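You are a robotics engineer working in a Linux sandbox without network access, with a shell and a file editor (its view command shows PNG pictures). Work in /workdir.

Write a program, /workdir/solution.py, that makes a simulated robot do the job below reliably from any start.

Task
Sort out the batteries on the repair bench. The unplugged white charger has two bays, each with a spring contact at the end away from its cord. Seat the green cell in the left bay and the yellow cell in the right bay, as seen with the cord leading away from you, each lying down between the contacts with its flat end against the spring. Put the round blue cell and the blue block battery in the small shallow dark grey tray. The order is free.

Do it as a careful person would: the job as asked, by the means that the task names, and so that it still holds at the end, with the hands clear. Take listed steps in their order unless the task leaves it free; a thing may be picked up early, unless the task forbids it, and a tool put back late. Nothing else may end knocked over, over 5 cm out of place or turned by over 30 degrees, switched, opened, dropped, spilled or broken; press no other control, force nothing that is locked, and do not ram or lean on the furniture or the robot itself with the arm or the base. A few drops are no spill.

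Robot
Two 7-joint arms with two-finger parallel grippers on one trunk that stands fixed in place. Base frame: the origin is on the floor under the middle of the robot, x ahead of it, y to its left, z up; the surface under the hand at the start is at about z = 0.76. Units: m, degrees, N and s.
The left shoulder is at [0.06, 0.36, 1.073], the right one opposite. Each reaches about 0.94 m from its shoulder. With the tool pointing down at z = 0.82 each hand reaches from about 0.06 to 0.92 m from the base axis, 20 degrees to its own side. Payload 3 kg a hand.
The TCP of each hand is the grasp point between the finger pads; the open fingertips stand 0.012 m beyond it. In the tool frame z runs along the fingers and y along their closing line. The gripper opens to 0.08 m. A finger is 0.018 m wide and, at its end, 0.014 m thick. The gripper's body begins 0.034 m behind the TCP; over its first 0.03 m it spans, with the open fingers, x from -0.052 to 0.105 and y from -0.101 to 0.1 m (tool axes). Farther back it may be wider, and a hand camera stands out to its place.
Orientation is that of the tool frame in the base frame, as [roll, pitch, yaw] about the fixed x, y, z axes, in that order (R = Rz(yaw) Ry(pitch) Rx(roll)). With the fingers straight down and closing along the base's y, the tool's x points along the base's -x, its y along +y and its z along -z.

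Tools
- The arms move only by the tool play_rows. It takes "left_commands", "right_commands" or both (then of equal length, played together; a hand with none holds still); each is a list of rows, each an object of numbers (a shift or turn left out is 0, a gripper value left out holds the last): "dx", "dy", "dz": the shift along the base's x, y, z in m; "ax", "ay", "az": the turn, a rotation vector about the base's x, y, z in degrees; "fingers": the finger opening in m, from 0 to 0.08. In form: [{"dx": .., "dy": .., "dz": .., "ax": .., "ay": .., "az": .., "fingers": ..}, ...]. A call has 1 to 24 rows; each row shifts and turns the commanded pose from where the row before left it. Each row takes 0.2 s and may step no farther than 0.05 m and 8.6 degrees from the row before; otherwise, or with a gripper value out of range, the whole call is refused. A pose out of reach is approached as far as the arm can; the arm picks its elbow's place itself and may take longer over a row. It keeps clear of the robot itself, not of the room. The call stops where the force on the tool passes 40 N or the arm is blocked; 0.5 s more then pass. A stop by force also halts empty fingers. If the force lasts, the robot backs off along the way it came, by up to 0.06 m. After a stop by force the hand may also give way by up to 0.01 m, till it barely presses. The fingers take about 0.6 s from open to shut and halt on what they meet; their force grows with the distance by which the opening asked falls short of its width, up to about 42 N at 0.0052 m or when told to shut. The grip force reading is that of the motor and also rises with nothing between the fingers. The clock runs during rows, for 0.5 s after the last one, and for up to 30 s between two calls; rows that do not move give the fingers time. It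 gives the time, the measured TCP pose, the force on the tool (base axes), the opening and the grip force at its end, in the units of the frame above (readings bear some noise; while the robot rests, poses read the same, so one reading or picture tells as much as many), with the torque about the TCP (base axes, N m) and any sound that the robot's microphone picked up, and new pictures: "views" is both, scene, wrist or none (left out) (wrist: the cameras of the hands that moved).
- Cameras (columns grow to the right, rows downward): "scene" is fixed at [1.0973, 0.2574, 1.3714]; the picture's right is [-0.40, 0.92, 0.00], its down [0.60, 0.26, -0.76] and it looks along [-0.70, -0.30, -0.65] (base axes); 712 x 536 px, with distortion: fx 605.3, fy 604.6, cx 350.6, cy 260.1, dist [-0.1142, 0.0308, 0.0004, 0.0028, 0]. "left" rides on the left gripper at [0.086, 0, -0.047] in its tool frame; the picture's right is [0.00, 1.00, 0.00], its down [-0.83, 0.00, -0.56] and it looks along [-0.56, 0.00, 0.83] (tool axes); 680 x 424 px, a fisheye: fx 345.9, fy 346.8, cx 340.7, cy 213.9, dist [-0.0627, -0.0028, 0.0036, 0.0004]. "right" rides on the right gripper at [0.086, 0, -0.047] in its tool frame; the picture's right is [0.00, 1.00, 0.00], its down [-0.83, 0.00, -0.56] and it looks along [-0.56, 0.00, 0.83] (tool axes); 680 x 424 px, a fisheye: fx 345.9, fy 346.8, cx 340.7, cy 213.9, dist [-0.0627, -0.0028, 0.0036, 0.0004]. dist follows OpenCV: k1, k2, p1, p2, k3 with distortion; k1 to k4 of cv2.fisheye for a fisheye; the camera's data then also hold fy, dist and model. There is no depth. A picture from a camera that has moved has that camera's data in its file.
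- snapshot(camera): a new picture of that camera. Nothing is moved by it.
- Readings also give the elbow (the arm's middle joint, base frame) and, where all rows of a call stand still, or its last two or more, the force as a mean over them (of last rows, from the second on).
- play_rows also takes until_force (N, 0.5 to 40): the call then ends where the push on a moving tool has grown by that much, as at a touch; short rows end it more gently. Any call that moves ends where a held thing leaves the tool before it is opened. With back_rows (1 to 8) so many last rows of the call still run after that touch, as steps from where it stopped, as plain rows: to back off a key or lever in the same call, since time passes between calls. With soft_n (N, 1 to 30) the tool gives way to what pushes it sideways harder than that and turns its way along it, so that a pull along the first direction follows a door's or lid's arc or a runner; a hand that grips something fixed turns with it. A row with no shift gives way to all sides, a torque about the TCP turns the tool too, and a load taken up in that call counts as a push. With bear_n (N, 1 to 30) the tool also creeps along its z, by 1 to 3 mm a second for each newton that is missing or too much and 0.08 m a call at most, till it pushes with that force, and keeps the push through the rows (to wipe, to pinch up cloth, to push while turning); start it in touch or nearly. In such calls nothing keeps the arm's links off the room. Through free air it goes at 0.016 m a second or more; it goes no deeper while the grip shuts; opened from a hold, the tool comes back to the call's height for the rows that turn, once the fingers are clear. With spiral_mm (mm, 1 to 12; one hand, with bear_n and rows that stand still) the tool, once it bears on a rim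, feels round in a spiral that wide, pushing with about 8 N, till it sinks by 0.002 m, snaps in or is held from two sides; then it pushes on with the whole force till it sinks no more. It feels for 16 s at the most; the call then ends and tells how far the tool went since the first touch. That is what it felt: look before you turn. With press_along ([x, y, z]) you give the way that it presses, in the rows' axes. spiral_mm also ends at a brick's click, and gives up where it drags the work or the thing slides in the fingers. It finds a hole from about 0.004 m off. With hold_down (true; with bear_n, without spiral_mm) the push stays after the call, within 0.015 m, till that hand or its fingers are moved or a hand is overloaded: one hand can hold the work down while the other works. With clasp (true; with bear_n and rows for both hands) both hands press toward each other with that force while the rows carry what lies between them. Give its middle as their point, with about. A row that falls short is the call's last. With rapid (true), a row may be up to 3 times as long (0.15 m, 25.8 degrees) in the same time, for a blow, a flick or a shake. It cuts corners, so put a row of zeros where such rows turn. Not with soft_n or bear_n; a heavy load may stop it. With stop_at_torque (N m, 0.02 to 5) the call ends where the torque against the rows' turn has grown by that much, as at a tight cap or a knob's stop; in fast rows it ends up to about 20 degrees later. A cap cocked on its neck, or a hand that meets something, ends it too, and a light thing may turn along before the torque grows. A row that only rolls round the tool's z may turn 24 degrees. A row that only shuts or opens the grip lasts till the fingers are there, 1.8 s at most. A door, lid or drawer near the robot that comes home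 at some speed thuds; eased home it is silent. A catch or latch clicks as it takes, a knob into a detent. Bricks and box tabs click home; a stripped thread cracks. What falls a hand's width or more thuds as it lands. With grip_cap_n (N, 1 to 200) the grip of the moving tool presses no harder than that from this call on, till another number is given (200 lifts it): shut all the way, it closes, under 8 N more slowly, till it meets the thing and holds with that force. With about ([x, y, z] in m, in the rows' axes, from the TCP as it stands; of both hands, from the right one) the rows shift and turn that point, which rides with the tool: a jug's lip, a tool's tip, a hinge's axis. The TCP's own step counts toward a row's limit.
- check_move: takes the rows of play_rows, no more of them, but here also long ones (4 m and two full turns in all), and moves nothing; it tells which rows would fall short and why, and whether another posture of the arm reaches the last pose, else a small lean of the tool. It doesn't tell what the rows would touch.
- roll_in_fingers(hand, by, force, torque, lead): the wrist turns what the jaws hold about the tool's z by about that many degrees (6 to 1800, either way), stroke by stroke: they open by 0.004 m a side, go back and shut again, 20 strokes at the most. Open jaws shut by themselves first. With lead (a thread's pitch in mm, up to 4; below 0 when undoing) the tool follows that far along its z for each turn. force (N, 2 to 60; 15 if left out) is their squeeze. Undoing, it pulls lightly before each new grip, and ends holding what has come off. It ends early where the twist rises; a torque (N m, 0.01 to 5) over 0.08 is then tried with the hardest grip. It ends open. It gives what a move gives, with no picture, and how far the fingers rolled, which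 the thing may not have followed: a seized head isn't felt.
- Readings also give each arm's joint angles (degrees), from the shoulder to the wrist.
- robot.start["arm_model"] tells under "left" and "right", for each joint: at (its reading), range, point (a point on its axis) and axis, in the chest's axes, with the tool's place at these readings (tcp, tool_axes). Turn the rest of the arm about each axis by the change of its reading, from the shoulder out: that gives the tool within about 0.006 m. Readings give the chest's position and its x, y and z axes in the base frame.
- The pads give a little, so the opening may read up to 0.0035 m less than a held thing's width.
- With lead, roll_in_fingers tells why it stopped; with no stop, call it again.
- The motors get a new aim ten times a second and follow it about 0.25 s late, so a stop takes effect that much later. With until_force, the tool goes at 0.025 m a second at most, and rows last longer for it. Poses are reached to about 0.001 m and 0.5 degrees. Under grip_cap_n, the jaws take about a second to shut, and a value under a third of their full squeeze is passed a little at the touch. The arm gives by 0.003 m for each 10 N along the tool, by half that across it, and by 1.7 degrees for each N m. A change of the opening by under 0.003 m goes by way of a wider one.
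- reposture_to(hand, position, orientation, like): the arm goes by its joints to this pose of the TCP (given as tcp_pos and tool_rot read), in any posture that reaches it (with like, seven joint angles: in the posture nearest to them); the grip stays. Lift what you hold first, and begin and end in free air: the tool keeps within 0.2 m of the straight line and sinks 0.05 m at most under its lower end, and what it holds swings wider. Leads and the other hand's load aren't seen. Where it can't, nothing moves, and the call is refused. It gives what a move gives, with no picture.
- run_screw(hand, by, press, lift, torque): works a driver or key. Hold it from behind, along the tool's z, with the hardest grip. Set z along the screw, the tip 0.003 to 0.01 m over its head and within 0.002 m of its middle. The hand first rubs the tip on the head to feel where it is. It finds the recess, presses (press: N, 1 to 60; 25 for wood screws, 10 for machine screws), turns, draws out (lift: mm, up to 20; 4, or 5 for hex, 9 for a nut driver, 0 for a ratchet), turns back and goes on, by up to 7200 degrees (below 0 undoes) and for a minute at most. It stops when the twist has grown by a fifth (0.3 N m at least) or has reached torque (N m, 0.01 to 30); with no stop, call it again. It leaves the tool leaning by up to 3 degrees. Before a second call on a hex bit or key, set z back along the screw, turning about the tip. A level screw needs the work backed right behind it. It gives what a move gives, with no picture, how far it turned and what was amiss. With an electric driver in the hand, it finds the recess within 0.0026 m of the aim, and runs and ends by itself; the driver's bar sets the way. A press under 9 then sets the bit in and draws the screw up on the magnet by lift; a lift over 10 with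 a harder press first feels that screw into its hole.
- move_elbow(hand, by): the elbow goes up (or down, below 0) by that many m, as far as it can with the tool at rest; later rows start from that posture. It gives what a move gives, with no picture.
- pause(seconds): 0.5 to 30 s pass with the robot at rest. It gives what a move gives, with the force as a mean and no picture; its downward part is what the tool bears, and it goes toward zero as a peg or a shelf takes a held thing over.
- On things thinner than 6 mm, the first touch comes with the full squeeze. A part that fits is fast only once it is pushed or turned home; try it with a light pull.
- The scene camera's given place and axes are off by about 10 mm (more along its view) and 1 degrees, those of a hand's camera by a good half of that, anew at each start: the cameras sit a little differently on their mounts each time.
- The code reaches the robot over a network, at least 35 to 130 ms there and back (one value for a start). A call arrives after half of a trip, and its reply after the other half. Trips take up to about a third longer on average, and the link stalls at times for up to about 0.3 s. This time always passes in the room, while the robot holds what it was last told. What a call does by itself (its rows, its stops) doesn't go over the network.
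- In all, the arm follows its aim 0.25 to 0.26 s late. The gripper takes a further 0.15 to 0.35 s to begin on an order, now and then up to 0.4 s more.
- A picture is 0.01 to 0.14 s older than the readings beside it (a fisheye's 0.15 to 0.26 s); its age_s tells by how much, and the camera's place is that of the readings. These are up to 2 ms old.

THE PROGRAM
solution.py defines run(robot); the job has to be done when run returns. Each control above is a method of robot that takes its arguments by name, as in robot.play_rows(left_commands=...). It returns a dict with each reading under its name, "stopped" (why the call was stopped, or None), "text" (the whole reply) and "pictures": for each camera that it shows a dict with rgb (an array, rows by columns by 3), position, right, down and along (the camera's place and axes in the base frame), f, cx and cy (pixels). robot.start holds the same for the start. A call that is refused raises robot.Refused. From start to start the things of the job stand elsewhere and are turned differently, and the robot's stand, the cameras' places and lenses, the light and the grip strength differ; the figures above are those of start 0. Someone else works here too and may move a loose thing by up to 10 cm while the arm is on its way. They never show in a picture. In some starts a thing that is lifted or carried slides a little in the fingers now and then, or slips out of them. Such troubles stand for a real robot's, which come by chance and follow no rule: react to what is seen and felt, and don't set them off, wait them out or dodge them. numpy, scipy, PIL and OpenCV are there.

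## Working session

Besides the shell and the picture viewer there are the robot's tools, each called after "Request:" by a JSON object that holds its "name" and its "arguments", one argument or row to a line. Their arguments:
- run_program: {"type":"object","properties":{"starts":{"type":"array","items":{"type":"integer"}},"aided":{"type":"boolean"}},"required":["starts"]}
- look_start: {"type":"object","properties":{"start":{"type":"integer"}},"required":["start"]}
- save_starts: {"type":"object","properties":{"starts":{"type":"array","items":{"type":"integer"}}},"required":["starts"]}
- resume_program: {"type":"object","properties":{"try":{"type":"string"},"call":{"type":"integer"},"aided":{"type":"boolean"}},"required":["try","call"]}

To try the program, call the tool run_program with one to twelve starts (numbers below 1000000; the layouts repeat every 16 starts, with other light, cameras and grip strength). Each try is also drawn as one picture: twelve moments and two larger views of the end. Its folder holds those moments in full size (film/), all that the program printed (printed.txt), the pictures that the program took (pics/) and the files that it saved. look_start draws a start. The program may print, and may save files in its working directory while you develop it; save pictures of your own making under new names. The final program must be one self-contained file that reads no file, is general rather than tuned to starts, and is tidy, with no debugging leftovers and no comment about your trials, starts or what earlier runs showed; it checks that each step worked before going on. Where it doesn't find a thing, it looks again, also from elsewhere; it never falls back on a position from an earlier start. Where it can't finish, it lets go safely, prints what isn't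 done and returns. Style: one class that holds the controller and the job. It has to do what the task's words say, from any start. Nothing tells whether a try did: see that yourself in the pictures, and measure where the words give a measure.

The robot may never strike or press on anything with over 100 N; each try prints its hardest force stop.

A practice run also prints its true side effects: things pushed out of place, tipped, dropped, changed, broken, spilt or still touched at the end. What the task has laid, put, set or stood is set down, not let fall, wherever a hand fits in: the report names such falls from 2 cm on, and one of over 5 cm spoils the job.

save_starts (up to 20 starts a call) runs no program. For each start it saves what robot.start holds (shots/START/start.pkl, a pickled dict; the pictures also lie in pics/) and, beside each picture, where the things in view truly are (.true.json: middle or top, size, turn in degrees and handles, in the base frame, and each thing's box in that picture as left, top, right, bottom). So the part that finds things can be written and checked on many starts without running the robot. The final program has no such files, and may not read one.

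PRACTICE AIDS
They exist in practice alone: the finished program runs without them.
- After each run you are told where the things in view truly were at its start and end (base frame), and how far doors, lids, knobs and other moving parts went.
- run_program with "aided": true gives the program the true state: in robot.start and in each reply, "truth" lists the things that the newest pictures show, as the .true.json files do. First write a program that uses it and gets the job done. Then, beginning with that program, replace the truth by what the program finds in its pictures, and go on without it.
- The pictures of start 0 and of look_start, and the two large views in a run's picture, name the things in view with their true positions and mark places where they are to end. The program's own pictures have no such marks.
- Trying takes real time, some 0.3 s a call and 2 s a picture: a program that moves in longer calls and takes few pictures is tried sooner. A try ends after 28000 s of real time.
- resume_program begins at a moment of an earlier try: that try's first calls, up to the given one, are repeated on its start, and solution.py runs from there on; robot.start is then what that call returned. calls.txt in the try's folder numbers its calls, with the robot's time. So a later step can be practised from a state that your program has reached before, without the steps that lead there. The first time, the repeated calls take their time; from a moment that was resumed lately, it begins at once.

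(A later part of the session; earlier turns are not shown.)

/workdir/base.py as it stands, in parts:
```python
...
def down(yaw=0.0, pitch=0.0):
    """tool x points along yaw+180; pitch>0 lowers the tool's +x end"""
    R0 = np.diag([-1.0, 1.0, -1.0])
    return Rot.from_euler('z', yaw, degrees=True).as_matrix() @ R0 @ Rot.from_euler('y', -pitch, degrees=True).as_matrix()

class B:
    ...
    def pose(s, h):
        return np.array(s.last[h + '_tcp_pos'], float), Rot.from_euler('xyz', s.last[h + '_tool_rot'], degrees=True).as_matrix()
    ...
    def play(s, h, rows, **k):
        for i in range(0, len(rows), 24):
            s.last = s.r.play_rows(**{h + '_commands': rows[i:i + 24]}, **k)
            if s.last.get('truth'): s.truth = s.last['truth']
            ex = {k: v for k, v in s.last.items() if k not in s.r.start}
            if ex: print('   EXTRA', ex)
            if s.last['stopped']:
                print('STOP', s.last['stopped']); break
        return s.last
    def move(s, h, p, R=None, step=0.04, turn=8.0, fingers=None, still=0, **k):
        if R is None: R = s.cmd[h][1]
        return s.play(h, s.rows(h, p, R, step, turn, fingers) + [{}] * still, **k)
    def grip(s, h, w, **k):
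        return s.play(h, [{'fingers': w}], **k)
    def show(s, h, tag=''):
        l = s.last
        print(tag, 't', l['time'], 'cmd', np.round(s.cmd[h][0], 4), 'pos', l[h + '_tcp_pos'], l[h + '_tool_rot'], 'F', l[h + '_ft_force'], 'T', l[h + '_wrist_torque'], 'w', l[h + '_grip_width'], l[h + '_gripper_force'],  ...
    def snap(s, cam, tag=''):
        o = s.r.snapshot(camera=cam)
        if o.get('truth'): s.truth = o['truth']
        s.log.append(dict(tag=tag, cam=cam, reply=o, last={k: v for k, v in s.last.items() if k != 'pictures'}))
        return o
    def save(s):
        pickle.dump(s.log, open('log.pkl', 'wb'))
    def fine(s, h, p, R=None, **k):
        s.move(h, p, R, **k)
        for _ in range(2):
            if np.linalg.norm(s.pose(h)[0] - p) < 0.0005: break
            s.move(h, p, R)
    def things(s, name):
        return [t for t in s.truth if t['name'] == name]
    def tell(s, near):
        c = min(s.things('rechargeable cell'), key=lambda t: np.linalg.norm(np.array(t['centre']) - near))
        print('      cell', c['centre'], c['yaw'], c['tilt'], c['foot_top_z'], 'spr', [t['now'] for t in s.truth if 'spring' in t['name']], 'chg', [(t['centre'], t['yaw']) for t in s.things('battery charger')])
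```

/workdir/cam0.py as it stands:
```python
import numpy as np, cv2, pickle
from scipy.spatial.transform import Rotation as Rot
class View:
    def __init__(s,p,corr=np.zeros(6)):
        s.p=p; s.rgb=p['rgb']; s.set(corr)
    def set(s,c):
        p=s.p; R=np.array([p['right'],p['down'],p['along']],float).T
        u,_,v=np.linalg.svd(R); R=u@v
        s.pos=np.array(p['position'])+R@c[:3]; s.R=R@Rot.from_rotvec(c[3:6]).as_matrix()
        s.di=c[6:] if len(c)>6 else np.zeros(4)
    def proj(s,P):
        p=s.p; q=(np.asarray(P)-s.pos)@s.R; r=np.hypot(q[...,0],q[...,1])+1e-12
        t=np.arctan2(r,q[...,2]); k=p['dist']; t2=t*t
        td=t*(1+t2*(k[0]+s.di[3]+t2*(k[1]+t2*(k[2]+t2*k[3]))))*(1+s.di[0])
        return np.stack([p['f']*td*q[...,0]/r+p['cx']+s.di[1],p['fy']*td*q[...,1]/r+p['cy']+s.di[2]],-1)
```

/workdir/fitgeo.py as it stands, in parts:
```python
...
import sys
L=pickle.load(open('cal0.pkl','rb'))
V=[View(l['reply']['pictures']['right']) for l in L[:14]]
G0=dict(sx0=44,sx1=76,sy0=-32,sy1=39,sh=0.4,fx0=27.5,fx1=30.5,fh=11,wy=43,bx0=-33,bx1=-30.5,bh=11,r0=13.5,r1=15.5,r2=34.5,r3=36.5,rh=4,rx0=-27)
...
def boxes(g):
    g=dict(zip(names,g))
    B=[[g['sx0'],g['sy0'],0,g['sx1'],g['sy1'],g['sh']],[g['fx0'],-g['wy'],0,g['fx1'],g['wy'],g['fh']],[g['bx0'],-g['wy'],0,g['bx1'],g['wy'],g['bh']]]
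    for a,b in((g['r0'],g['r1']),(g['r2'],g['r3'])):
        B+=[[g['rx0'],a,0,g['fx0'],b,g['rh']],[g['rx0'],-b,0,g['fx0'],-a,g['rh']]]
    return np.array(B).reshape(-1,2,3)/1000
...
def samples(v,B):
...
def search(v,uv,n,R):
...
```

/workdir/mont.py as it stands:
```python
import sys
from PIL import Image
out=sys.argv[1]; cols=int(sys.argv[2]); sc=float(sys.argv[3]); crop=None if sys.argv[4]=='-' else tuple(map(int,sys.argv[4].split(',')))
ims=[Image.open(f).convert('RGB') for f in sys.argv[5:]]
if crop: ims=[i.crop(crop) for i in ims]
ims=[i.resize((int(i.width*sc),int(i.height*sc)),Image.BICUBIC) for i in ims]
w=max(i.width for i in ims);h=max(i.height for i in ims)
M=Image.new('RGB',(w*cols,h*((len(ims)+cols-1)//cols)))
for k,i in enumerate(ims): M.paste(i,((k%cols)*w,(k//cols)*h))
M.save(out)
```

```bash
cd /workdir && cat > fitgeo2.py <<'E'
exec(open('fitgeo.py').read())
E_=np.zeros((len(V),6))
for R in (3,2,2):
    D=[]
    for v,e in zip(V,E_):
        v.set(x[:10]+np.r_[e,0,0,0,0]); bi,f,uv,n=samples(v,boxes(x[11:])); s,ok=search(v,uv,n,R)
        D.append((bi[ok],f[ok],(uv+s[:,None]*n)[ok],n[ok]))
    nx=len(x)
    def res(z,split=False):
        x=z[:nx];E=z[nx:].reshape(-1,6)
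        B=boxes(x[11:]); r=[]
        for v,e,(bi,f,m,n) in zip(V,E,D):
            v.set(x[:10]+np.r_[e,0,0,0,0]); r.append(((v.proj(B[bi,0]*(1-f)+B[bi,1]*f+O)-m)*n).sum(1)+x[10])
        if split: return r
        return np.concatenate(r+[(x[11:]-list(G0.values()))*0.1,x[6:10]*(0.01 if free_intr else 1e6),(E*([500]*3+[150]*3)).ravel()])
    z=least_squares(res,np.r_[x,E_.ravel()],loss='soft_l1',f_scale=0.3,x_scale='jac',max_nfev=40).x
    x=z[:nx];E_=z[nx:].reshape(-1,6)
    r=res(z,True); print(R,np.round([np.median(abs(a)) for a in r],2))
print('cam',np.round(x[:3]*1000,2),np.round(np.degrees(x[3:6]),2),np.round(x[6:11],4)); print({k:round(float(a),2) for k,a in zip(names,x[11:])})
for v,e,l in zip(V,E_,L):
    v.set(x[:10]+np.r_[e,0,0,0,0]); q=(O-v.pos)@v.R; v.set(x[:10]); 
    Rt=Rot.from_euler('xyz',l['last']['right_tool_rot'],degrees=True).as_matrix()
    print(np.round(e[:3]*1000,2),np.round(np.degrees(e[3:]),2),'err at charger',np.round((v.pos+v.R@q-O)*1000,2),'mount',np.round((v.p['position']-l['last']['right_tcp_pos'])@Rt*1000,2))
pickle.dump((x,E_),open('geo.pkl','wb'))
E
python3 fitgeo2.py | tail -17; python3 fitgeo2.py 1 | tail -17 | head -3
```

```text
2 [0.21 0.21 0.1  0.2  0.22 0.09 0.16 0.18 0.17 0.13 0.23 0.23 0.2  0.16]
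cam [ 3.62  1.19 -2.31] [ 0.21 -0.33 -0.67] [ 0.      0.     -0.      0.     -0.2076]
{'sx0': 43.61, 'sx1': 77.36, 'sy0': -31.9, 'sy1': 41.77, 'sh': 0.19, 'fx0': 27.89, 'fx1': 31.42, 'fh': 10.22, 'wy': 44.5, 'bx0': -34.97, 'bx1': -32.32, 'bh': 7.06, 'r0': 13.19, 'r1': 15.27, 'r2': 34.61, 'r3': 36.72, 'rh': 4.27, 'rx0': -25.82}
[ 0.21 -0.13 -0.13] [-0.02  0.02  0.02] err at charger [ 0.13 -0.26 -0.06] mount [ 84.8  -0.1 -46.4]
[ 0.23 -0.15  0.06] [-0.05  0.01  0.  ] err at charger [-0.05 -0.26  0.07] mount [ 85.1  -0.2 -46.8]
[-0.06 -0.64 -0.2 ] [-0.15  0.1   0.14] err at charger [ 0.1  -0.38 -0.02] mount [ 84.88   0.32 -46.6 ]
[ 0.   -0.19 -0.12] [-0.06  0.07  0.23] err at charger [-0.11 -0.13 -0.07] mount [ 85.82   0.67 -46.35]
[ 0.08 -0.37 -0.1 ] [0.01 0.07 0.14] err at charger [-0.19 -0.34  0.13] mount [ 85.7    0.64 -46.6 ]
[-0.4 -0.2  0.2] [-0.1   0.02 -0.04] err at charger [-0.36  0.12  0.13] mount [ 85.24  -0.65 -46.65]
[-0.45  0.1  -0.24] [ 0.    0.04 -0.06] err at charger [-0.35  0.05 -0.25] mount [ 85.82  -0.74 -46.35]
[-0.35 -0.07  0.06] [ 0.03  0.01 -0.07] err at charger [-0.31  0.03  0.13] mount [ 85.92  -1.03 -46.6 ]
[-0.1   0.38  0.45] [-0.02  0.01 -0.09] err at charger [-0.04 -0.59  0.05] mount [ 86.13  -0.61 -46.57]
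[0.02 0.34 0.  ] [ 0.19 -0.17 -0.14] err at charger [-0.3  -0.21  0.09] mount [ 86.38  -0.33 -46.55]
[ 0.33  0.33 -0.37] [ 0.33 -0.17 -0.06] err at charger [-0.59 -0.1  -0.04] mount [ 86.44   0.13 -46.66]
[0.23 0.38 0.04] [ 0.3  -0.19  0.03] err at charger [-0.38 -0.31  0.26] mount [ 8.598e+01 -2.000e-02 -4.652e+01]
[ 0.05 -0.04  0.21] [-0.   -0.1  -0.04] err at charger [-0.25 -0.09  0.19] mount [ 85.9   -0.59 -46.6 ]
[0.09 0.2  0.17] [-0.06  0.09  0.12] err at charger [-0.34 -0.25 -0.13] mount [ 8.518e+01 -7.000e-02 -4.670e+01]
2 [0.21 0.2  0.11 0.2  0.22 0.1  0.15 0.17 0.17 0.13 0.24 0.23 0.19 0.17]
cam [ 3.58  1.14 -2.43] [ 0.51 -0.03 -0.65] [ 1.1000e-03  1.6929e+00 -1.9008e+00  1.8000e-03 -2.1910e-01]
{'sx0': 43.59, 'sx1': 77.27, 'sy0': -31.85, 'sy1': 41.71, 'sh': 0.23, 'fx0': 27.88, 'fx1': 31.41, 'fh': 10.24, 'wy': 44.47, 'bx0': -34.95, 'bx1': -32.31, 'bh': 7.06, 'r0': 13.18, 'r1': 15.28, 'r2': 34.6, 'r3': 36.71, 'rh': 4.26, 'rx0': -25.8}
```

```bash
cd /workdir && cat > ov.py <<'E'
from cam0 import *
L=pickle.load(open('cal0.pkl','rb')); x,E=pickle.load(open('geo.pkl','rb'))
V=[View(l['reply']['pictures']['right'],x[:10]+np.r_[e,0,0,0,0]) for l,e in zip(L,E)]
O=np.array([0.758,-0.05,0.786])
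out=[]
# side planes: y=-31 (near face of right plate)
for i,y,x0 in((7,-30.7,-36),(8,-30.7,-36),(4,30.7,-36),(7,-30.7,16),(8,-30.7,16),(4,30.7,16)):
    xs=x0+np.arange(0,20,1/22); zs=np.arange(20,-2,-1/22)
    Z,X=np.meshgrid(zs,xs,indexing='ij'); uv=V[i].proj(np.stack([X,X*0+y,Z],-1)/1000+O).astype(np.float32)
    im=cv2.remap(V[i].rgb,uv[...,0],uv[...,1],cv2.INTER_CUBIC); im=np.clip(330*(im/255.)**0.6,0,255).astype(np.uint8)
    for k in range(0,440,44):
        im[k,::4]=(0,255,255); im[::4,k]=(0,255,255)
        cv2.putText(im,str(x0+k//22),(k,475),0,0.4,(255,255,0)); cv2.putText(im,str(20-k//22),(0,k+10),0,0.4,(255,255,0))
    im[440,::2]=(255,0,0)
    out.append(im)
cv2.imwrite('v/a.png',np.vstack([np.hstack(out[:3]),np.hstack(out[3:])])[...,::-1])
E
python3 ov.py;  python3 mont.py v/b.png 2 2 0,0,680,300 runs/002_start0/pics/017_right.png; python3 mont.py v/b.png 1 2 0,0,680,300 runs/002_start0/pics/017_right.png runs/002_start0/pics/015_right.png
```

```text
(no output)
```

View /workdir/v/a.png

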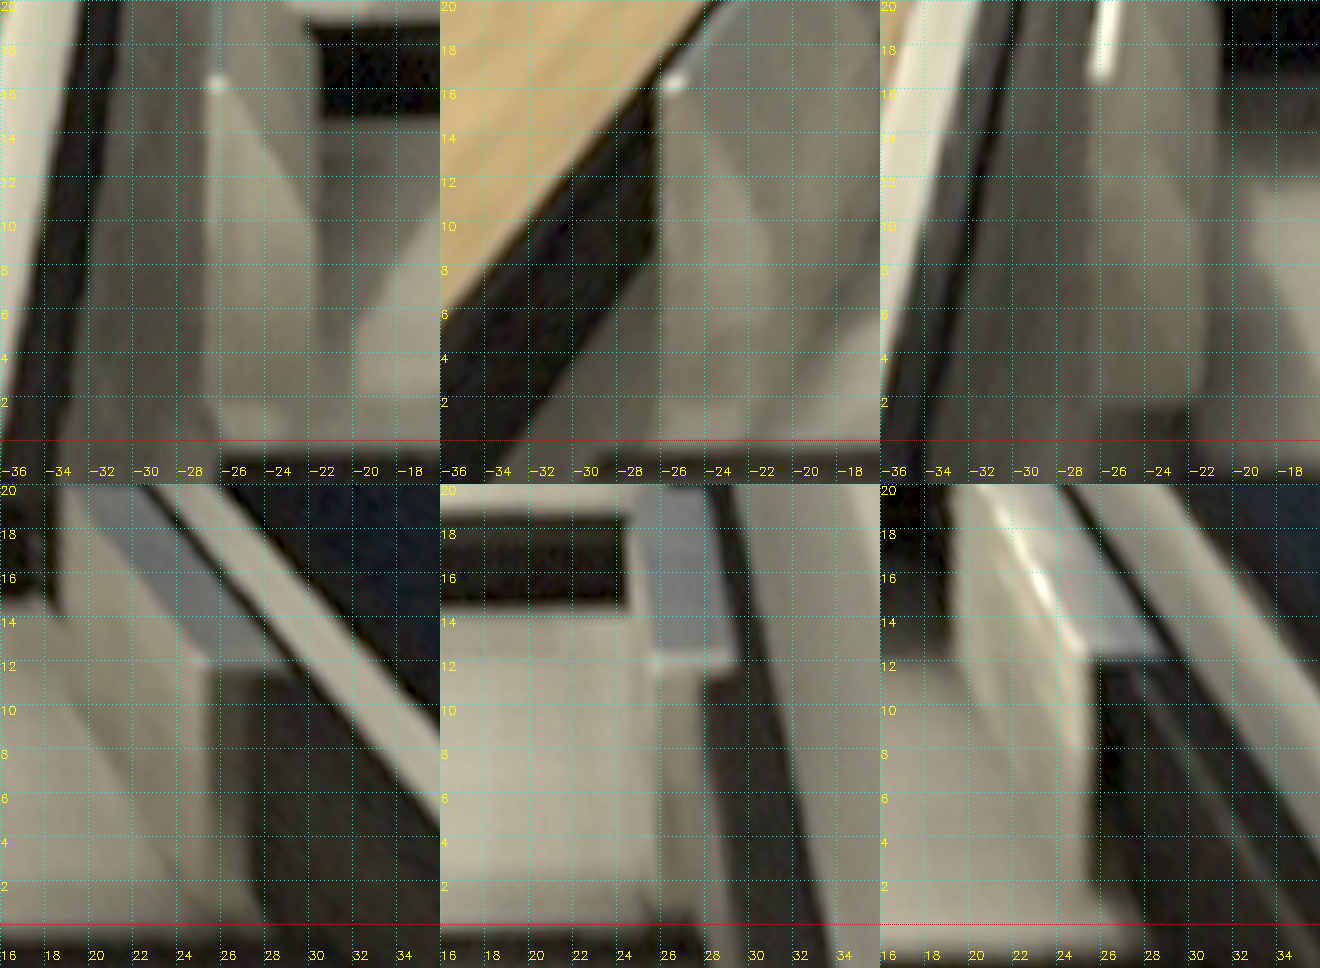

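View /workdir/v/b.png

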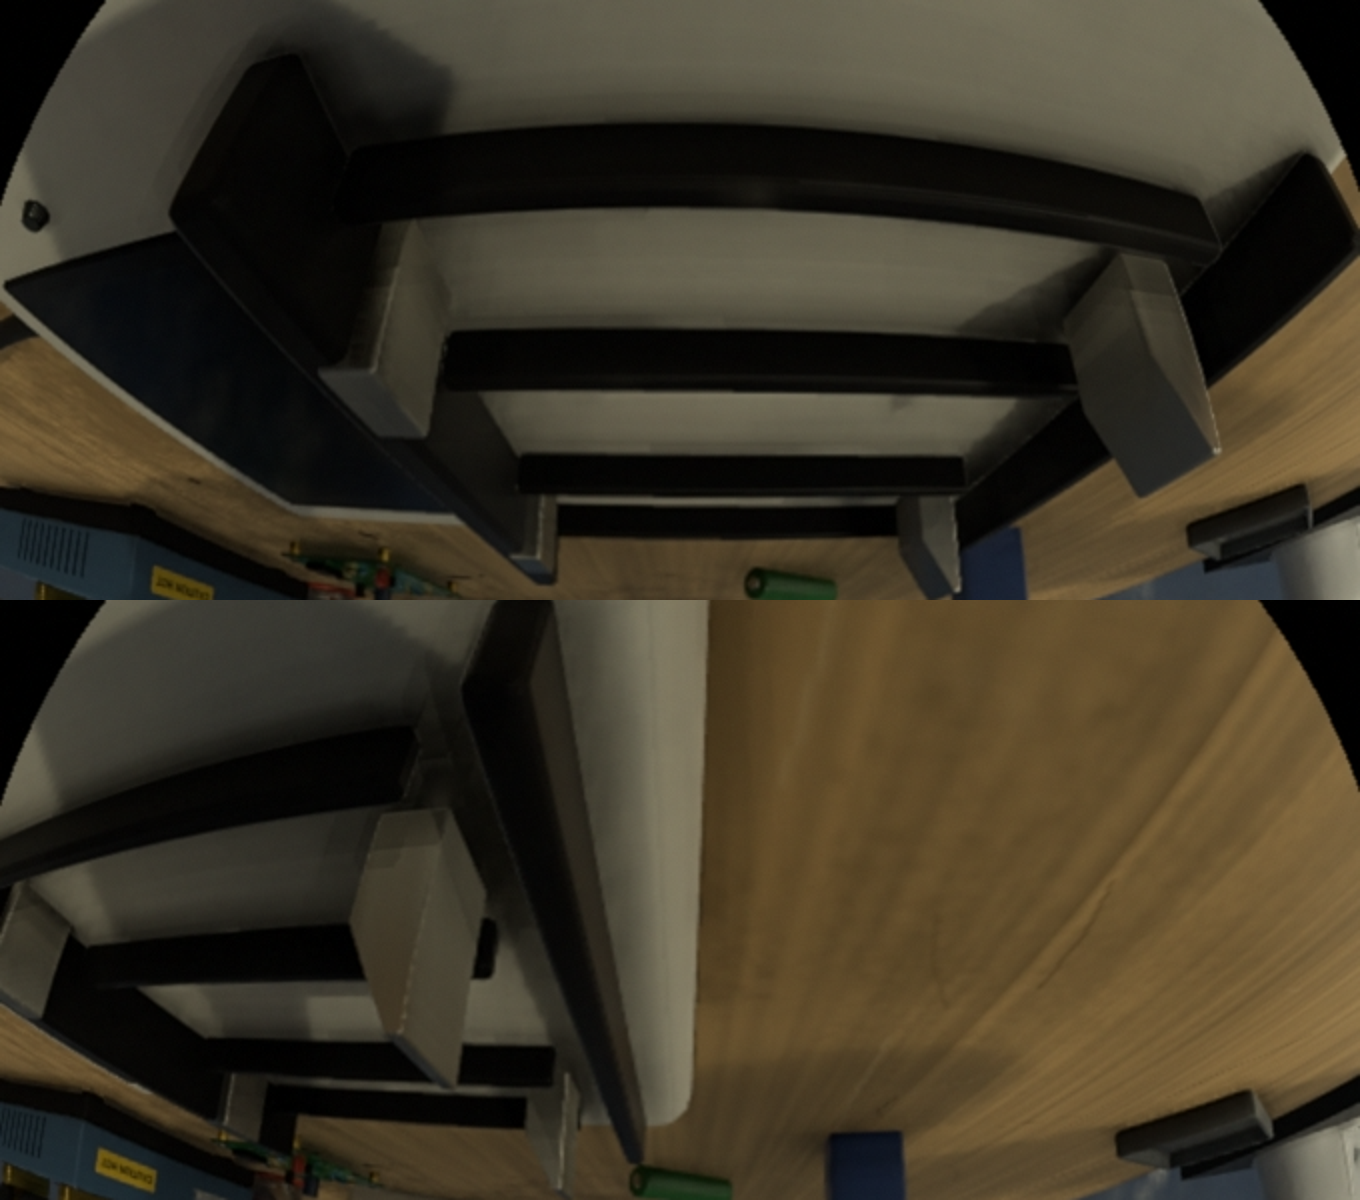

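```bash
cd /workdir && python3 - <<'E'
s=open('base.py').read()
s=s.replace("if k not in s.r.start}","if k not in s.r.start and 'mean force' not in k and 'joints allow' not in k}")
s=s.replace("'F', l[h + '_ft_force']","'F', l.get(h + '_mean force', l[h + '_ft_force'])")
open('base.py','w').write(s)
E
cat > e3.py <<'E'

def run(robot):
    b = B(robot)
    h = 'right'; TH=12; depth=0.0082
    c=np.array([0.71,-0.18,0.767]); yaw=0
    for i in range(3):
        R=down(yaw,TH)
        b.move(h,c+[0,0,0.1],R,fingers=0.035)
        b.move(h,c-R[:,2]*depth+[0,0,0.03],R); b.snap('scene'); b.snap(h)
        t=b.things('rechargeable cell'); t=min(t,key=lambda t:np.linalg.norm(np.array(t['centre'])-[0.74,-0.2,0.767]))
        if np.linalg.norm(t['centre']-c)<0.002: break
        b.move(h,c+[0,0,0.1],R)
        c=np.array(t['centre']); yaw=t['yaw']+90
    b.fine(h,c-R[:,2]*depth,R,step=0.01); b.show(h); b.snap(h)
    b.grip(h,0.0); b.show(h,'grip'); b.tell(c)
    b.move(h,c+[0,0,0.08],R,still=2); b.show(h); b.snap(h,'held'); b.tell(c)
    def tcp(flat,tilt):
        R=down(0,TH+tilt); a=np.radians(tilt)
        return np.array(flat)+0.02525*np.array([np.cos(a),0,np.sin(a)])-R[:,2]*depth,R
    b.move(h,*tcp([0.739,-0.075,0.85],0))
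    b.fine(h,*tcp([0.739,-0.075,0.825],10),still=2); b.show(h); b.snap(h,'above'); b.tell(b.pose(h)[0])
    b.fine(h,*tcp([0.739,-0.075,0.799],10),step=0.006); b.show(h); b.snap(h); b.tell(b.pose(h)[0])
    for i in range(10):
        b.play(h,[dict(dx=-0.001)]+[{}]*6); b.show(h); b.tell(b.pose(h)[0])
    b.snap(h);b.snap('scene')
    for t in (5,0):
        b.move(h,*tcp([0.7295,-0.075,0.798],t),still=5); b.show(h,'rot'); b.tell(b.pose(h)[0])
    b.play(h,[dict(dz=-0.001)]*6,until_force=5); b.show(h,'down'); b.tell(b.pose(h)[0]); b.snap(h)
    b.grip(h,0.024); b.show(h,'open'); b.tell(b.pose(h)[0])
    p=b.pose(h)[0]
    b.move(h,p+[0,0,0.05],still=2); b.snap(h,'after'); b.tell(p)
    b.save()
E
cat base.py e3.py > solution.py
```

```text
(no output)
```

Request:
{"name": "run_program", "arguments": {
  "starts": [0],
  "aided": true
}}

```text
start 0: the program ran to its end; ended at 42 s after 39 calls; force stops 0; side effects: none; picture: runs/004_start0/film.png
truly, at the start (base frame, m): rechargeable cell middle [0.717, 0.187, 0.767], turned -129.0 degrees; left charger bay top [0.758, -0.025, 0.786], turned -90.0 degrees; rechargeable cell middle [0.71, -0.18, 0.767], turned -90.0 degrees; right charger bay top [0.758, -0.075, 0.786], turned -90.0 degrees; rechargeable cell middle [0.632, -0.185, 0.767], turned 111.0 degrees; cell tray top [0.477, 0.128, 0.764], turned -35.0 degrees; block battery middle [0.654, 0.119, 0.784], turned -179.0 degrees; right spring contact middle [0.733, -0.075, 0.793], slid to -0.0 (shut 0.0, open 0.005); cell tray middle [0.477, 0.128, 0.766], turned -35.0 degrees; left spring contact middle [0.733, -0.025, 0.793], slid to -0.0 (shut 0.0, open 0.005); battery charger middle [0.78, -0.05, 0.779], turned -90.0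 degrees; lesson disc middle [0.895, -0.395, 0.761], turned -50.0 degrees; music disc middle [0.95, -0.265, 0.761], turned -90.0 degrees; tool drawer middle [0.58, 0.285, 0.623], slid to 0.0 (shut 0.0, open 0.32); lead drawer middle [0.58, -0.385, 0.623], slid to 0.0 (shut 0.0, open 0.32); pliers middle [0.774, 0.525, 0.768], turned -62.0 degrees
truly, at the end (base frame, m): rechargeable cell middle [0.717, 0.187, 0.767], turned -129.0 degrees; left charger bay top [0.755, -0.025, 0.786], turned -92.0 degrees; rechargeable cell middle [0.755, -0.075, 0.8], turned -90.0 degrees; right charger bay top [0.753, -0.075, 0.786], turned -92.0 degrees; rechargeable cell middle [0.632, -0.185, 0.767], turned 111.0 degrees; cell tray top [0.477, 0.128, 0.764], turned -35.0 degrees; block battery middle [0.654, 0.119, 0.784], turned -179.0 degrees; right spring contact middle [0.727, -0.074, 0.793], slid to 0.0009 (shut 0.0, open 0.005); left spring contact middle [0.73, -0.024, 0.793], slid to -0.0 (shut 0.0, open 0.005); battery charger middle [0.776, -0.051, 0.779], turned -92.0 degrees; battery charger cord middle [0.976, -0.052, 0.784]; battery charger plug middle [1.007, -0.063, 0.777], turned 120.0 degrees; music disc middle [0.95, -0.265, 0.761], turned -90.0 degrees; cell tray middle [0.477, 0.128, 0.766], turned -35.0 degrees; pedal circuit board middle [0.915, 0.2, 0.77], turned -86.0 degrees; lesson disc middle [0.895, -0.395, 0.761], turned -50.0 degrees
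truly, parts that move: right spring contact slides from 0 (shut) to 5 (open) mm: -0 at the start, -0 to 1.5 on the way, 0.9 at the end; left spring contact slides from 0 (shut) to 5 (open) mm: -0 at the start, -0 to -0 on the way, -0 at the end; tool drawer slides from 0 (shut) to 320 (open) mm: 0 at the start, 0 to 0 on the way, 0 at the end; lead drawer slides from 0 (shut) to 320 (open) mm: 0 at the start, 0 to 0 on the way, 0 at the end
0.15] T [0.03, -0.05, -0.01] w 0.0128 41.6 q4 91.9
      cell [0.759, -0.075, 0.803] -90.0 10 [0.792, 0.814] spr [0.0006, -0.0] chg [([0.78, -0.05, 0.779], -90.0)]
 t 30.7 cmd [ 0.7608 -0.075   0.811 ] pos [0.7539, -0.0748, 0.8109] [-179.9, 21.9, -179.7] F [2.04, -0.45, 0.4] T [-0.01, -0.01, -0.03] w 0.0128 42.0 q4 92.3
      cell [0.757, -0.075, 0.803] -90.0 10 [0.792, 0.814] spr [0.0013, -0.0] chg [([0.779, -0.05, 0.779], -90.0)]
 t 32.6 cmd [ 0.7608 -0.075   0.811 ] pos [0.7532, -0.0752, 0.8109] [-179.9, 21.9, -179.7] F [1.86, 0.43, 0.2] T [0.01, -0.06, 0.02] w 0.0128 41.8 q4 92.6
      cell [0.756, -0.075, 0.803] -90.0 10 [0.792, 0.814] spr [0.0015, -0.0] chg [([0.779, -0.05, 0.779], -91.0)]
 t 34.6 cmd [ 0.7608 -0.075   0.811 ] pos [0.752, -0.0748, 0.8116] [-179.9, 21.9, -179.7] F [1.88, 0.07, -0.15] T [-0.01, -0.01, 0.0] w 0.0128 42.3 q4 92.8
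      cell [0.755, -0.075, 0.804] -90.0 10 [0.793, 0.815] spr [0.0009, -0.0] chg [([0.778, -0.051, 0.779], -91.0)]
rot t 36.4 cmd [ 0.7523 -0.075   0.808 ] pos [0.7517, -0.075, 0.808] [179.7, 17.1, 179.7] F [1.9, 0.08, -0.23] T [0.0, 0.0, -0.03] w 0.0128 41.9 q4 89.6
      cell [0.754, -0.075, 0.8] -90.0 5 [0.791, 0.809] spr [0.0009, -0.0] chg [([0.776, -0.051, 0.779], -92.0)]
rot t 38.2 cmd [ 0.753 -0.075  0.806] pos [0.7527, -0.0749, 0.8079] [179.9, 12.1, -179.8] F [-2.13, 1.26, 3.4] T [0.04, -0.05, -0.04] w 0.0128 42.0 q4 85.3
      cell [0.755, -0.075, 0.8] -90.0 1 [0.793, 0.807] spr [0.0009, -0.0] chg [([0.776, -0.051, 0.779], -92.0)]
   EXTRA {'stopped in row 4 (right hand)': "the force on the tool changed by as much as was asked; the commanded pose now lies on the row's line, as far along as the tool got"}
STOP stopped in row 4 (right hand): the force on the tool changed by as much as was asked; the commanded pose now lies on the row's line, as far along as the tool got
down t 39.5 cmd [ 0.753 -0.075  0.806] pos [0.7527, -0.0749, 0.8077] [180.0, 12.0, -179.8] F [-1.3, -0.2, 0.6] T [0.01, -0.06, -0.02] w 0.0128 42.1 q4 85.2
      cell [0.755, -0.075, 0.8] -90.0 1 [0.792, 0.807] spr [0.0009, -0.0] chg [([0.776, -0.051, 0.779], -92.0)]
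open t 40.7 cmd [ 0.753 -0.075  0.806] pos [0.7527, -0.0749, 0.8077] [180.0, 12.0, -179.8] F [-0.24, 0.23, 0.1] T [0.01, -0.04, 0.01] w 0.0239 0.1 q4 85.2
      cell [0.755, -0.075, 0.8] -90.0 1 [0.792, 0.807] spr [0.0009, -0.0] chg [([0.776, -0.051, 0.779], -92.0)]
      cell [0.755, -0.075, 0.8] -90.0 1 [0.792, 0.807] spr [0.0009, -0.0] chg [([0.776, -0.051, 0.779], -92.0)]
```

```bash
cd /workdir && D=$(ls -d runs/* | tail -1); head -24 $D/printed.txt | sed 's/cmd \[[^]]*\]//'; python3 mont.py v/a.png 3 0.7 - $(ls $D/pics/*right.png | tail -n +3)
```

```text
 t 5.5  pos [0.7084, -0.1802, 0.7751] [180.0, 11.8, -179.9] F [0.5, 0.6, 0.6] T [0.0, -0.02, -0.07] w 0.035 0.0 q4 105.3
grip t 6.7  pos [0.7084, -0.1802, 0.7751] [-180.0, 11.8, 179.6] F [-0.09, 0.23, -0.05] T [0.01, 0.03, 0.0] w 0.0128 42.2 q4 105.3
      cell [0.71, -0.18, 0.767] -90.0 0 [0.76, 0.774] spr [-0.0, -0.0] chg [([0.78, -0.05, 0.779], -90.0)]
 t 8.0  pos [0.7106, -0.1793, 0.8464] [179.7, 12.2, -179.9] F [-0.3, -0.23, -0.19] T [0.02, 0.01, 0.03] w 0.0128 41.7 q4 107.7
      cell [0.713, -0.179, 0.838] -90.0 0 [0.831, 0.845] spr [-0.0, -0.0] chg [([0.78, -0.05, 0.779], -90.0)]
 t 12.0  pos [0.7611, -0.0747, 0.8371] [179.9, 22.2, 179.9] F [-0.2, 0.3, -0.5] T [-0.04, 0.01, -0.02] w 0.0128 42.0 q4 91.7
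      cell [0.764, -0.075, 0.829] -90.0 10 [0.818, 0.841] spr [-0.0, -0.0] chg [([0.78, -0.05, 0.779], -90.0)]
 t 15.1  pos [0.7612, -0.0745, 0.8112] [-179.9, 21.9, -179.6] F [-0.1, 1.0, -0.1] T [0.01, 0.01, 0.02] w 0.0128 42.5 q4 90.3
      cell [0.764, -0.075, 0.804] -89.0 10 [0.792, 0.815] spr [-0.0, -0.0] chg [([0.78, -0.05, 0.779], -90.0)]
 t 17.1  pos [0.7602, -0.0752, 0.8112] [-179.9, 21.9, -179.7] F [0.11, 0.27, -0.15] T [0.01, 0.03, -0.01] w 0.0128 42.0 q4 90.6
      cell [0.763, -0.075, 0.804] -89.0 10 [0.792, 0.815] spr [-0.0, -0.0] chg [([0.78, -0.05, 0.779], -90.0)]
 t 19.1  pos [0.7589, -0.0747, 0.8111] [-179.9, 21.9, -179.7] F [-0.03, 0.14, -0.19] T [0.0, 0.02, 0.01] w 0.0128 41.6 q4 90.9
      cell [0.762, -0.075, 0.804] -89.0 10 [0.792, 0.815] spr [-0.0, -0.0] chg [([0.78, -0.05, 0.779], -90.0)]
 t 21.0  pos [0.7588, -0.0747, 0.8111] [-179.9, 21.9, -179.7] F [0.08, 0.07, -0.18] T [-0.02, -0.02, 0.02] w 0.0128 42.1 q4 90.9
      cell [0.762, -0.075, 0.804] -89.0 10 [0.792, 0.815] spr [-0.0, -0.0] chg [([0.78, -0.05, 0.779], -90.0)]
 t 22.9  pos [0.758, -0.0751, 0.8111] [-179.9, 21.9, -179.6] F [0.01, 0.17, -0.04] T [0.01, 0.0, -0.01] w 0.0128 42.2 q4 91.2
      cell [0.761, -0.075, 0.803] -90.0 10 [0.792, 0.815] spr [-0.0, -0.0] chg [([0.78, -0.05, 0.779], -90.0)]
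 t 24.9  pos [0.7566, -0.0746, 0.8111] [-179.9, 21.9, -179.7] F [-0.18, 0.32, -0.03] T [-0.03, -0.01, -0.04] w 0.0128 41.5 q4 91.4
      cell [0.76, -0.074, 0.803] -90.0 10 [0.792, 0.815] spr [-0.0, -0.0] chg [([0.78, -0.05, 0.779], -90.0)]
 t 26.8  pos [0.7558, -0.0748, 0.8111] [-179.9, 21.9, -179.7] F [0.53, -0.13, -0.14] T [0.0, -0.01, -0.04] w 0.0128 42.4 q4 91.7
      cell [0.759, -0.075, 0.803] -90.0 10 [0.792, 0.815] spr [-0.0, -0.0] chg [([0.78, -0.05, 0.779], -90.0)]
 t 28.8  pos [0.7554, -0.0752, 0.811] [-179.9, 21.9, -179.7] F [1.56, 0.13, 0.15] T [0.03, -0.05, -0.01] w 0.0128 41.6 q4 91.9
      cell [0.759, -0.075, 0.803] -90.0 10 [0.792, 0.814] spr [0.0006, -0.0] chg [([0.78, -0.05, 0.779], -90.0)]
 t 30.7  pos [0.7539, -0.0748, 0.8109] [-179.9, 21.9, -179.7] F [2.04, -0.45, 0.4] T [-0.01, -0.01, -0.03] w 0.0128 42.0 q4 92.3
```

View /workdir/v/a.png

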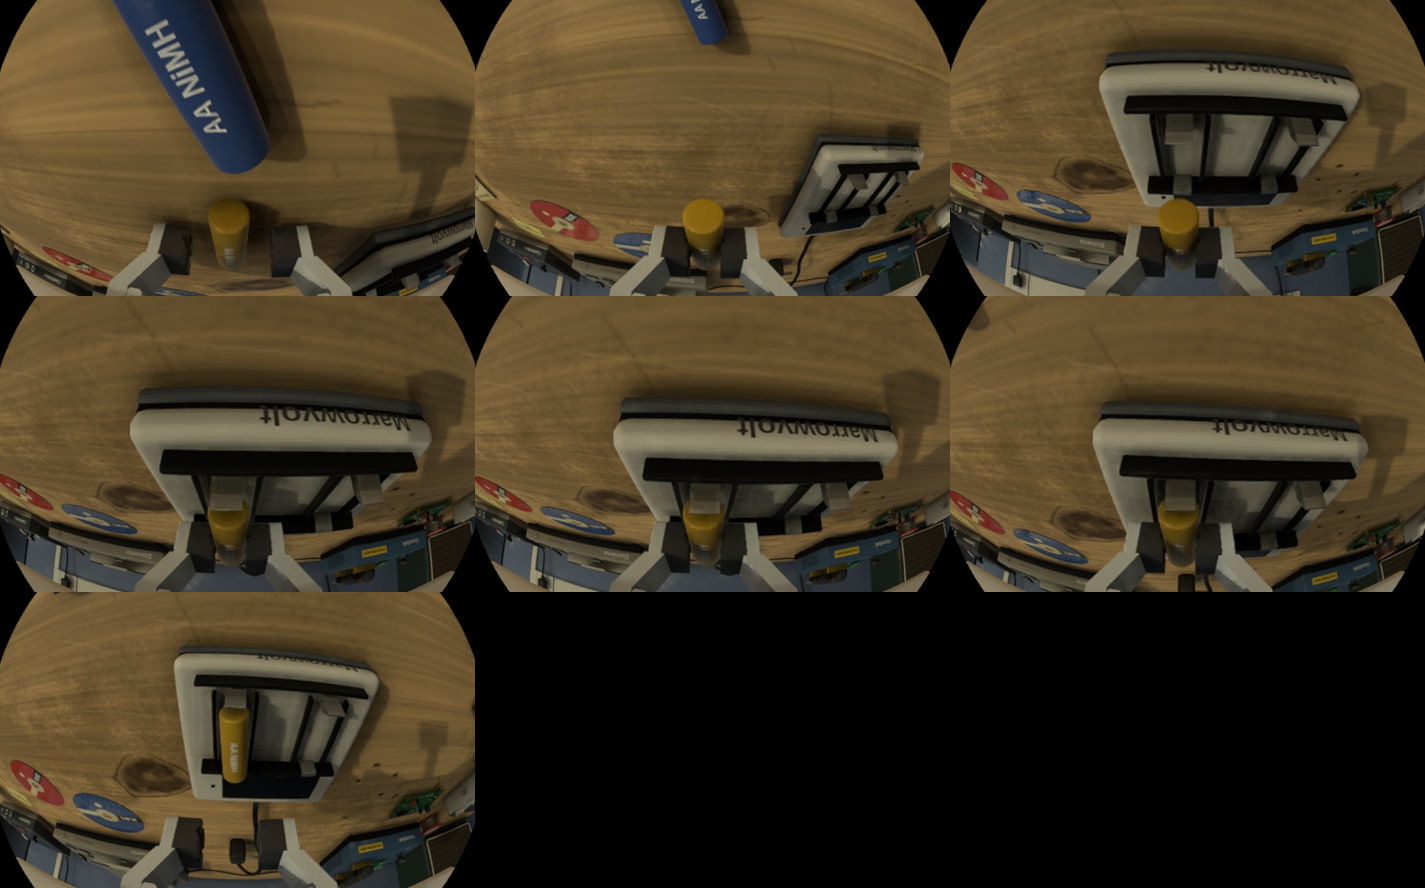

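```bash
cd /workdir && head -14 runs/004_start0/calls.txt; cat > e4.py <<'E'

def run(robot):
    b = B(robot)
    h = 'right'; TH=12; depth=0.0082
    b.snap(h)
    O=np.array([0.758,-0.075,0.786])
    def tcp(pt,tilt,local):
        # pt: (x,z) mm in bay frame of the cell point local=(axial, up) mm ; tilt>0 nub up
        R=down(0,TH+tilt); a=np.radians(tilt); ax=np.array([np.cos(a),0,np.sin(a)]); up=np.array([-np.sin(a),0,np.cos(a)])
        return O+np.array([pt[0],0,pt[1]])/1000-(local[0]*ax+local[1]*up)/1000-R[:,2]*depth,R
    def where(local):
        p,R=b.pose(h); Rc=R@down(0,TH).T
        return np.round((p+R[:,2]*depth+Rc@np.array([local[0],0,local[1]])/1000-O)*1000,1)
    def st():
        s=[t for t in b.truth if t['name']=='right spring contact'][0]; return s['now'],s['centre'][0],b.last.get('right_mean force')
    RIM=(-25.25,-7.1); NUB=(25.25,0)
    b.move(h,*tcp((-19,45),10,RIM))
    for z,x0 in((6,-22),(9,-22),(11,-22.5),(13,-23.5),(15,-24.5),(16,-25),(17,-26),(18,-26)):
        b.move(h,*tcp((-20,z),10,RIM),step=0.01)
        b.move(h,*tcp((x0,z),10,RIM))
        for i in range(10):
            b.play(h,[dict(dx=-0.0005)]+[{}]*5)
            if st()[0]>0.00005: print(z,where(RIM),st())
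            if st()[0]>0.0005: break
    b.move(h,*tcp((-20,25),10,RIM))
    b.move(h,*tcp((22,25),-18,NUB))
    b.move(h,*tcp((22,11),-18,NUB),step=0.005)
    for i in range(10):
        b.play(h,[dict(dx=0.0005)]+[{}]*5); print('nub',where(NUB),st())
        if st()[2][0]<-1: break
    x=where(NUB)[0]
    for t in range(-17,1):
        b.move(h,*tcp((x,11),t,NUB),still=5); print(t,where(NUB),where(RIM),st())
        if st()[2][2]>12: break
    b.tell(O)
    b.play(h,[dict(dz=-0.001)]*6,until_force=8); b.show(h,'down'); print(where(NUB),where(RIM)); b.tell(O)
    b.grip(h,0.024); b.show(h,'open'); b.tell(O)
    p=b.pose(h)[0]
    b.move(h,p+[0,0,0.05],still=2); b.snap(h,'after'); b.tell(p)
    b.grip(h,0)
    b.move(h,O+[0,0,0.033])
    b.play(h,[dict(dz=-0.002)]*8,until_force=12); b.show(h,'press'); b.tell(O)
    b.move(h,p+[0,0,0.05],still=2); b.snap(h,'after'); b.tell(p)
    b.save()
E
cat base.py e4.py > solution.py
```

```text
1 1.6 s play_rows
2 2.5 s play_rows
3 2.6 s snapshot
4 2.6 s snapshot
5 4.0 s play_rows
6 4.7 s play_rows
7 5.5 s play_rows
8 5.5 s snapshot
9 6.7 s play_rows
10 8.0 s play_rows
11 8.0 s snapshot
12 9.2 s play_rows
13 10.5 s play_rows
14 11.3 s play_rows
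```

Request:
{"name": "resume_program", "arguments": {
  "try": "004_start0",
  "call": 12,
  "aided": true
}}

```text
start 0: the program ran to its end; ended at 194 s after 120 calls; force stops 0; side effects: none; picture: runs/005_start0/film.png
truly, at the start (base frame, m): rechargeable cell middle [0.717, 0.187, 0.767], turned -129.0 degrees; left charger bay top [0.758, -0.025, 0.786], turned -90.0 degrees; rechargeable cell middle [0.71, -0.18, 0.767], turned -90.0 degrees; right charger bay top [0.758, -0.075, 0.786], turned -90.0 degrees; rechargeable cell middle [0.632, -0.185, 0.767], turned 111.0 degrees; cell tray top [0.477, 0.128, 0.764], turned -35.0 degrees; block battery middle [0.654, 0.119, 0.784], turned -179.0 degrees; right spring contact middle [0.733, -0.075, 0.793], slid to -0.0 (shut 0.0, open 0.005); cell tray middle [0.477, 0.128, 0.766], turned -35.0 degrees; left spring contact middle [0.733, -0.025, 0.793], slid to -0.0 (shut 0.0, open 0.005); battery charger middle [0.78, -0.05, 0.779], turned -90.0 degrees; lesson disc middle [0.895, -0.395, 0.761], turned -50.0 degrees; music disc middle [0.95, -0.265, 0.761], turned -90.0 degrees; tool drawer middle [0.58, 0.285, 0.623], slid to 0.0 (shut 0.0, open 0.32); lead drawer middle [0.58, -0.385, 0.623], slid to 0.0 (shut 0.0, open 0.32); pliers middle [0.774, 0.525, 0.768], turned -62.0 degrees
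truly, at the end (base frame, m): rechargeable cell middle [0.717, 0.187, 0.767], turned -129.0 degrees; left charger bay top [0.757, -0.026, 0.786], turned -90.0 degrees; rechargeable cell middle [0.758, -0.075, 0.793], turned -90.0 degrees; right charger bay top [0.757, -0.076, 0.786], turned -90.0 degrees; rechargeable cell middle [0.632, -0.185, 0.767], turned 111.0 degrees; cell tray top [0.477, 0.128, 0.764], turned -35.0 degrees; block battery middle [0.654, 0.119, 0.784], turned -179.0 degrees; right spring contact middle [0.73, -0.076, 0.793], slid to 0.002 (shut 0.0, open 0.005); left spring contact middle [0.732, -0.026, 0.793], slid to -0.0 (shut 0.0, open 0.005); battery charger middle [0.779, -0.051, 0.779], turned -90.0 degrees; battery charger cord middle [0.978, -0.05, 0.784]; music disc middle [0.95, -0.265, 0.761], turned -90.0 degrees; cell tray middle [0.477, 0.128, 0.766], turned -35.0 degrees; pedal circuit board middle [0.915, 0.2, 0.77], turned -86.0 degrees; lesson disc middle [0.895, -0.395, 0.761], turned -50.0 degrees; cordless soldering iron middle [1.095, 0.135, 0.832], turned -90.0 degrees
truly, parts that move: right spring contact slides from 0 (shut) to 5 (open) mm: -0 at the start, -0 to 2.5 on the way, 2 at the end; left spring contact slides from 0 (shut) to 5 (open) mm: -0 at the start, -0 to -0 on the way, -0 at the end; tool drawer slides from 0 (shut) to 320 (open) mm: 0 at the start, 0 to 0 on the way, 0 at the end; lead drawer slides from 0 (shut) to 320 (open) mm: 0 at the start, 0 to 0 on the way, 0 at the end
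 [2.59, -0.73, 1.73])
-7 [24.8 -0.1 10.8] [-26.2  -0.3  10.4] (0.0023, 0.73, [2.38, -0.72, 1.23])
-6 [24.9  1.5 11.8] [-26.    1.3   9.8] (0.002, 0.73, [1.07, -0.29, 2.41])
-5 [24.9 -1.5  9.8] [-26.1  -1.4   7. ] (0.0025, 0.73, [-0.84, 0.94, 0.23])
-4 [24.7  0.9 10.7] [-26.2   1.1   7.4] (0.0023, 0.73, [-0.82, -1.01, -1.26])
-3 [25.4 -0.4 11.4] [-25.4  -0.6   6.7] (0.0022, 0.731, [-0.11, -0.32, -1.31])
-2 [25.3  0.3 11.4] [-25.5   0.3   6.1] (0.0021, 0.731, [0.08, -0.35, 0.18])
-1 [25.3  0.1 11.4] [-25.3   0.1   5.2] (0.002, 0.731, [-0.48, 0.04, 1.06])
0 [25.2  0.5 10.8] [-25.3   0.5   3.7] (0.002, 0.731, [0.08, 0.47, 1.37])
      cell [0.758, -0.075, 0.797] -90.0 1 [0.79, 0.804] spr [0.002, -0.0] chg [([0.78, -0.051, 0.779], -90.0)]
   EXTRA {'stopped in row 6 (right hand)': "the force on the tool changed by as much as was asked; the commanded pose now lies on the row's line, as far along as the tool got"}
STOP stopped in row 6 (right hand): the force on the tool changed by as much as was asked; the commanded pose now lies on the row's line, as far along as the tool got
down t 186.1 cmd [ 0.7561 -0.075   0.805 ] pos [0.7561, -0.0745, 0.8048] [-180.0, 12.0, -179.9] F [1.1, 1.1, 0.7] T [0.0, -0.01, -0.06] w 0.0128 41.9 q4 84.0
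[25.1  0.5 10.8] [-25.4   0.5   3.7]
      cell [0.758, -0.075, 0.797] -90.0 1 [0.79, 0.804] spr [0.002, -0.0] chg [([0.78, -0.051, 0.779], -90.0)]
open t 187.2 cmd [ 0.7561 -0.075   0.805 ] pos [0.7552, -0.075, 0.8051] [-180.0, 12.0, -179.9] F [0.27, 0.15, 0.66] T [-0.02, -0.01, 0.01] w 0.0238 0.1 q4 84.4
      cell [0.758, -0.075, 0.797] -90.0 1 [0.79, 0.804] spr [0.0018, -0.0] chg [([0.779, -0.051, 0.779], -90.0)]
      cell [0.757, -0.075, 0.797] -90.0 1 [0.79, 0.804] spr [0.002, -0.0] chg [([0.779, -0.051, 0.779], -90.0)]
   EXTRA {'stopped in row 8 (right hand)': "the force on the tool changed by as much as was asked; the commanded pose now lies on the row's line, as far along as the tool got"}
STOP stopped in row 8 (right hand): the force on the tool changed by as much as was asked; the commanded pose now lies on the row's line, as far along as the tool got
press t 192.8 cmd [ 0.758 -0.075  0.819] pos [0.7597, -0.0737, 0.8139] [180.0, 12.0, -179.9] F [-0.5, 0.3, 0.0] T [-0.01, 0.0, 0.02] w 0.0001 31.9 q4 83.2
      cell [0.758, -0.075, 0.793] -90.0 0 [0.786, 0.8] spr [0.002, -0.0] chg [([0.779, -0.051, 0.779], -90.0)]
      cell [0.758, -0.075, 0.793] -90.0 0 [0.786, 0.8] spr [0.002, -0.0] chg [([0.779, -0.051, 0.779], -90.0)]
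```

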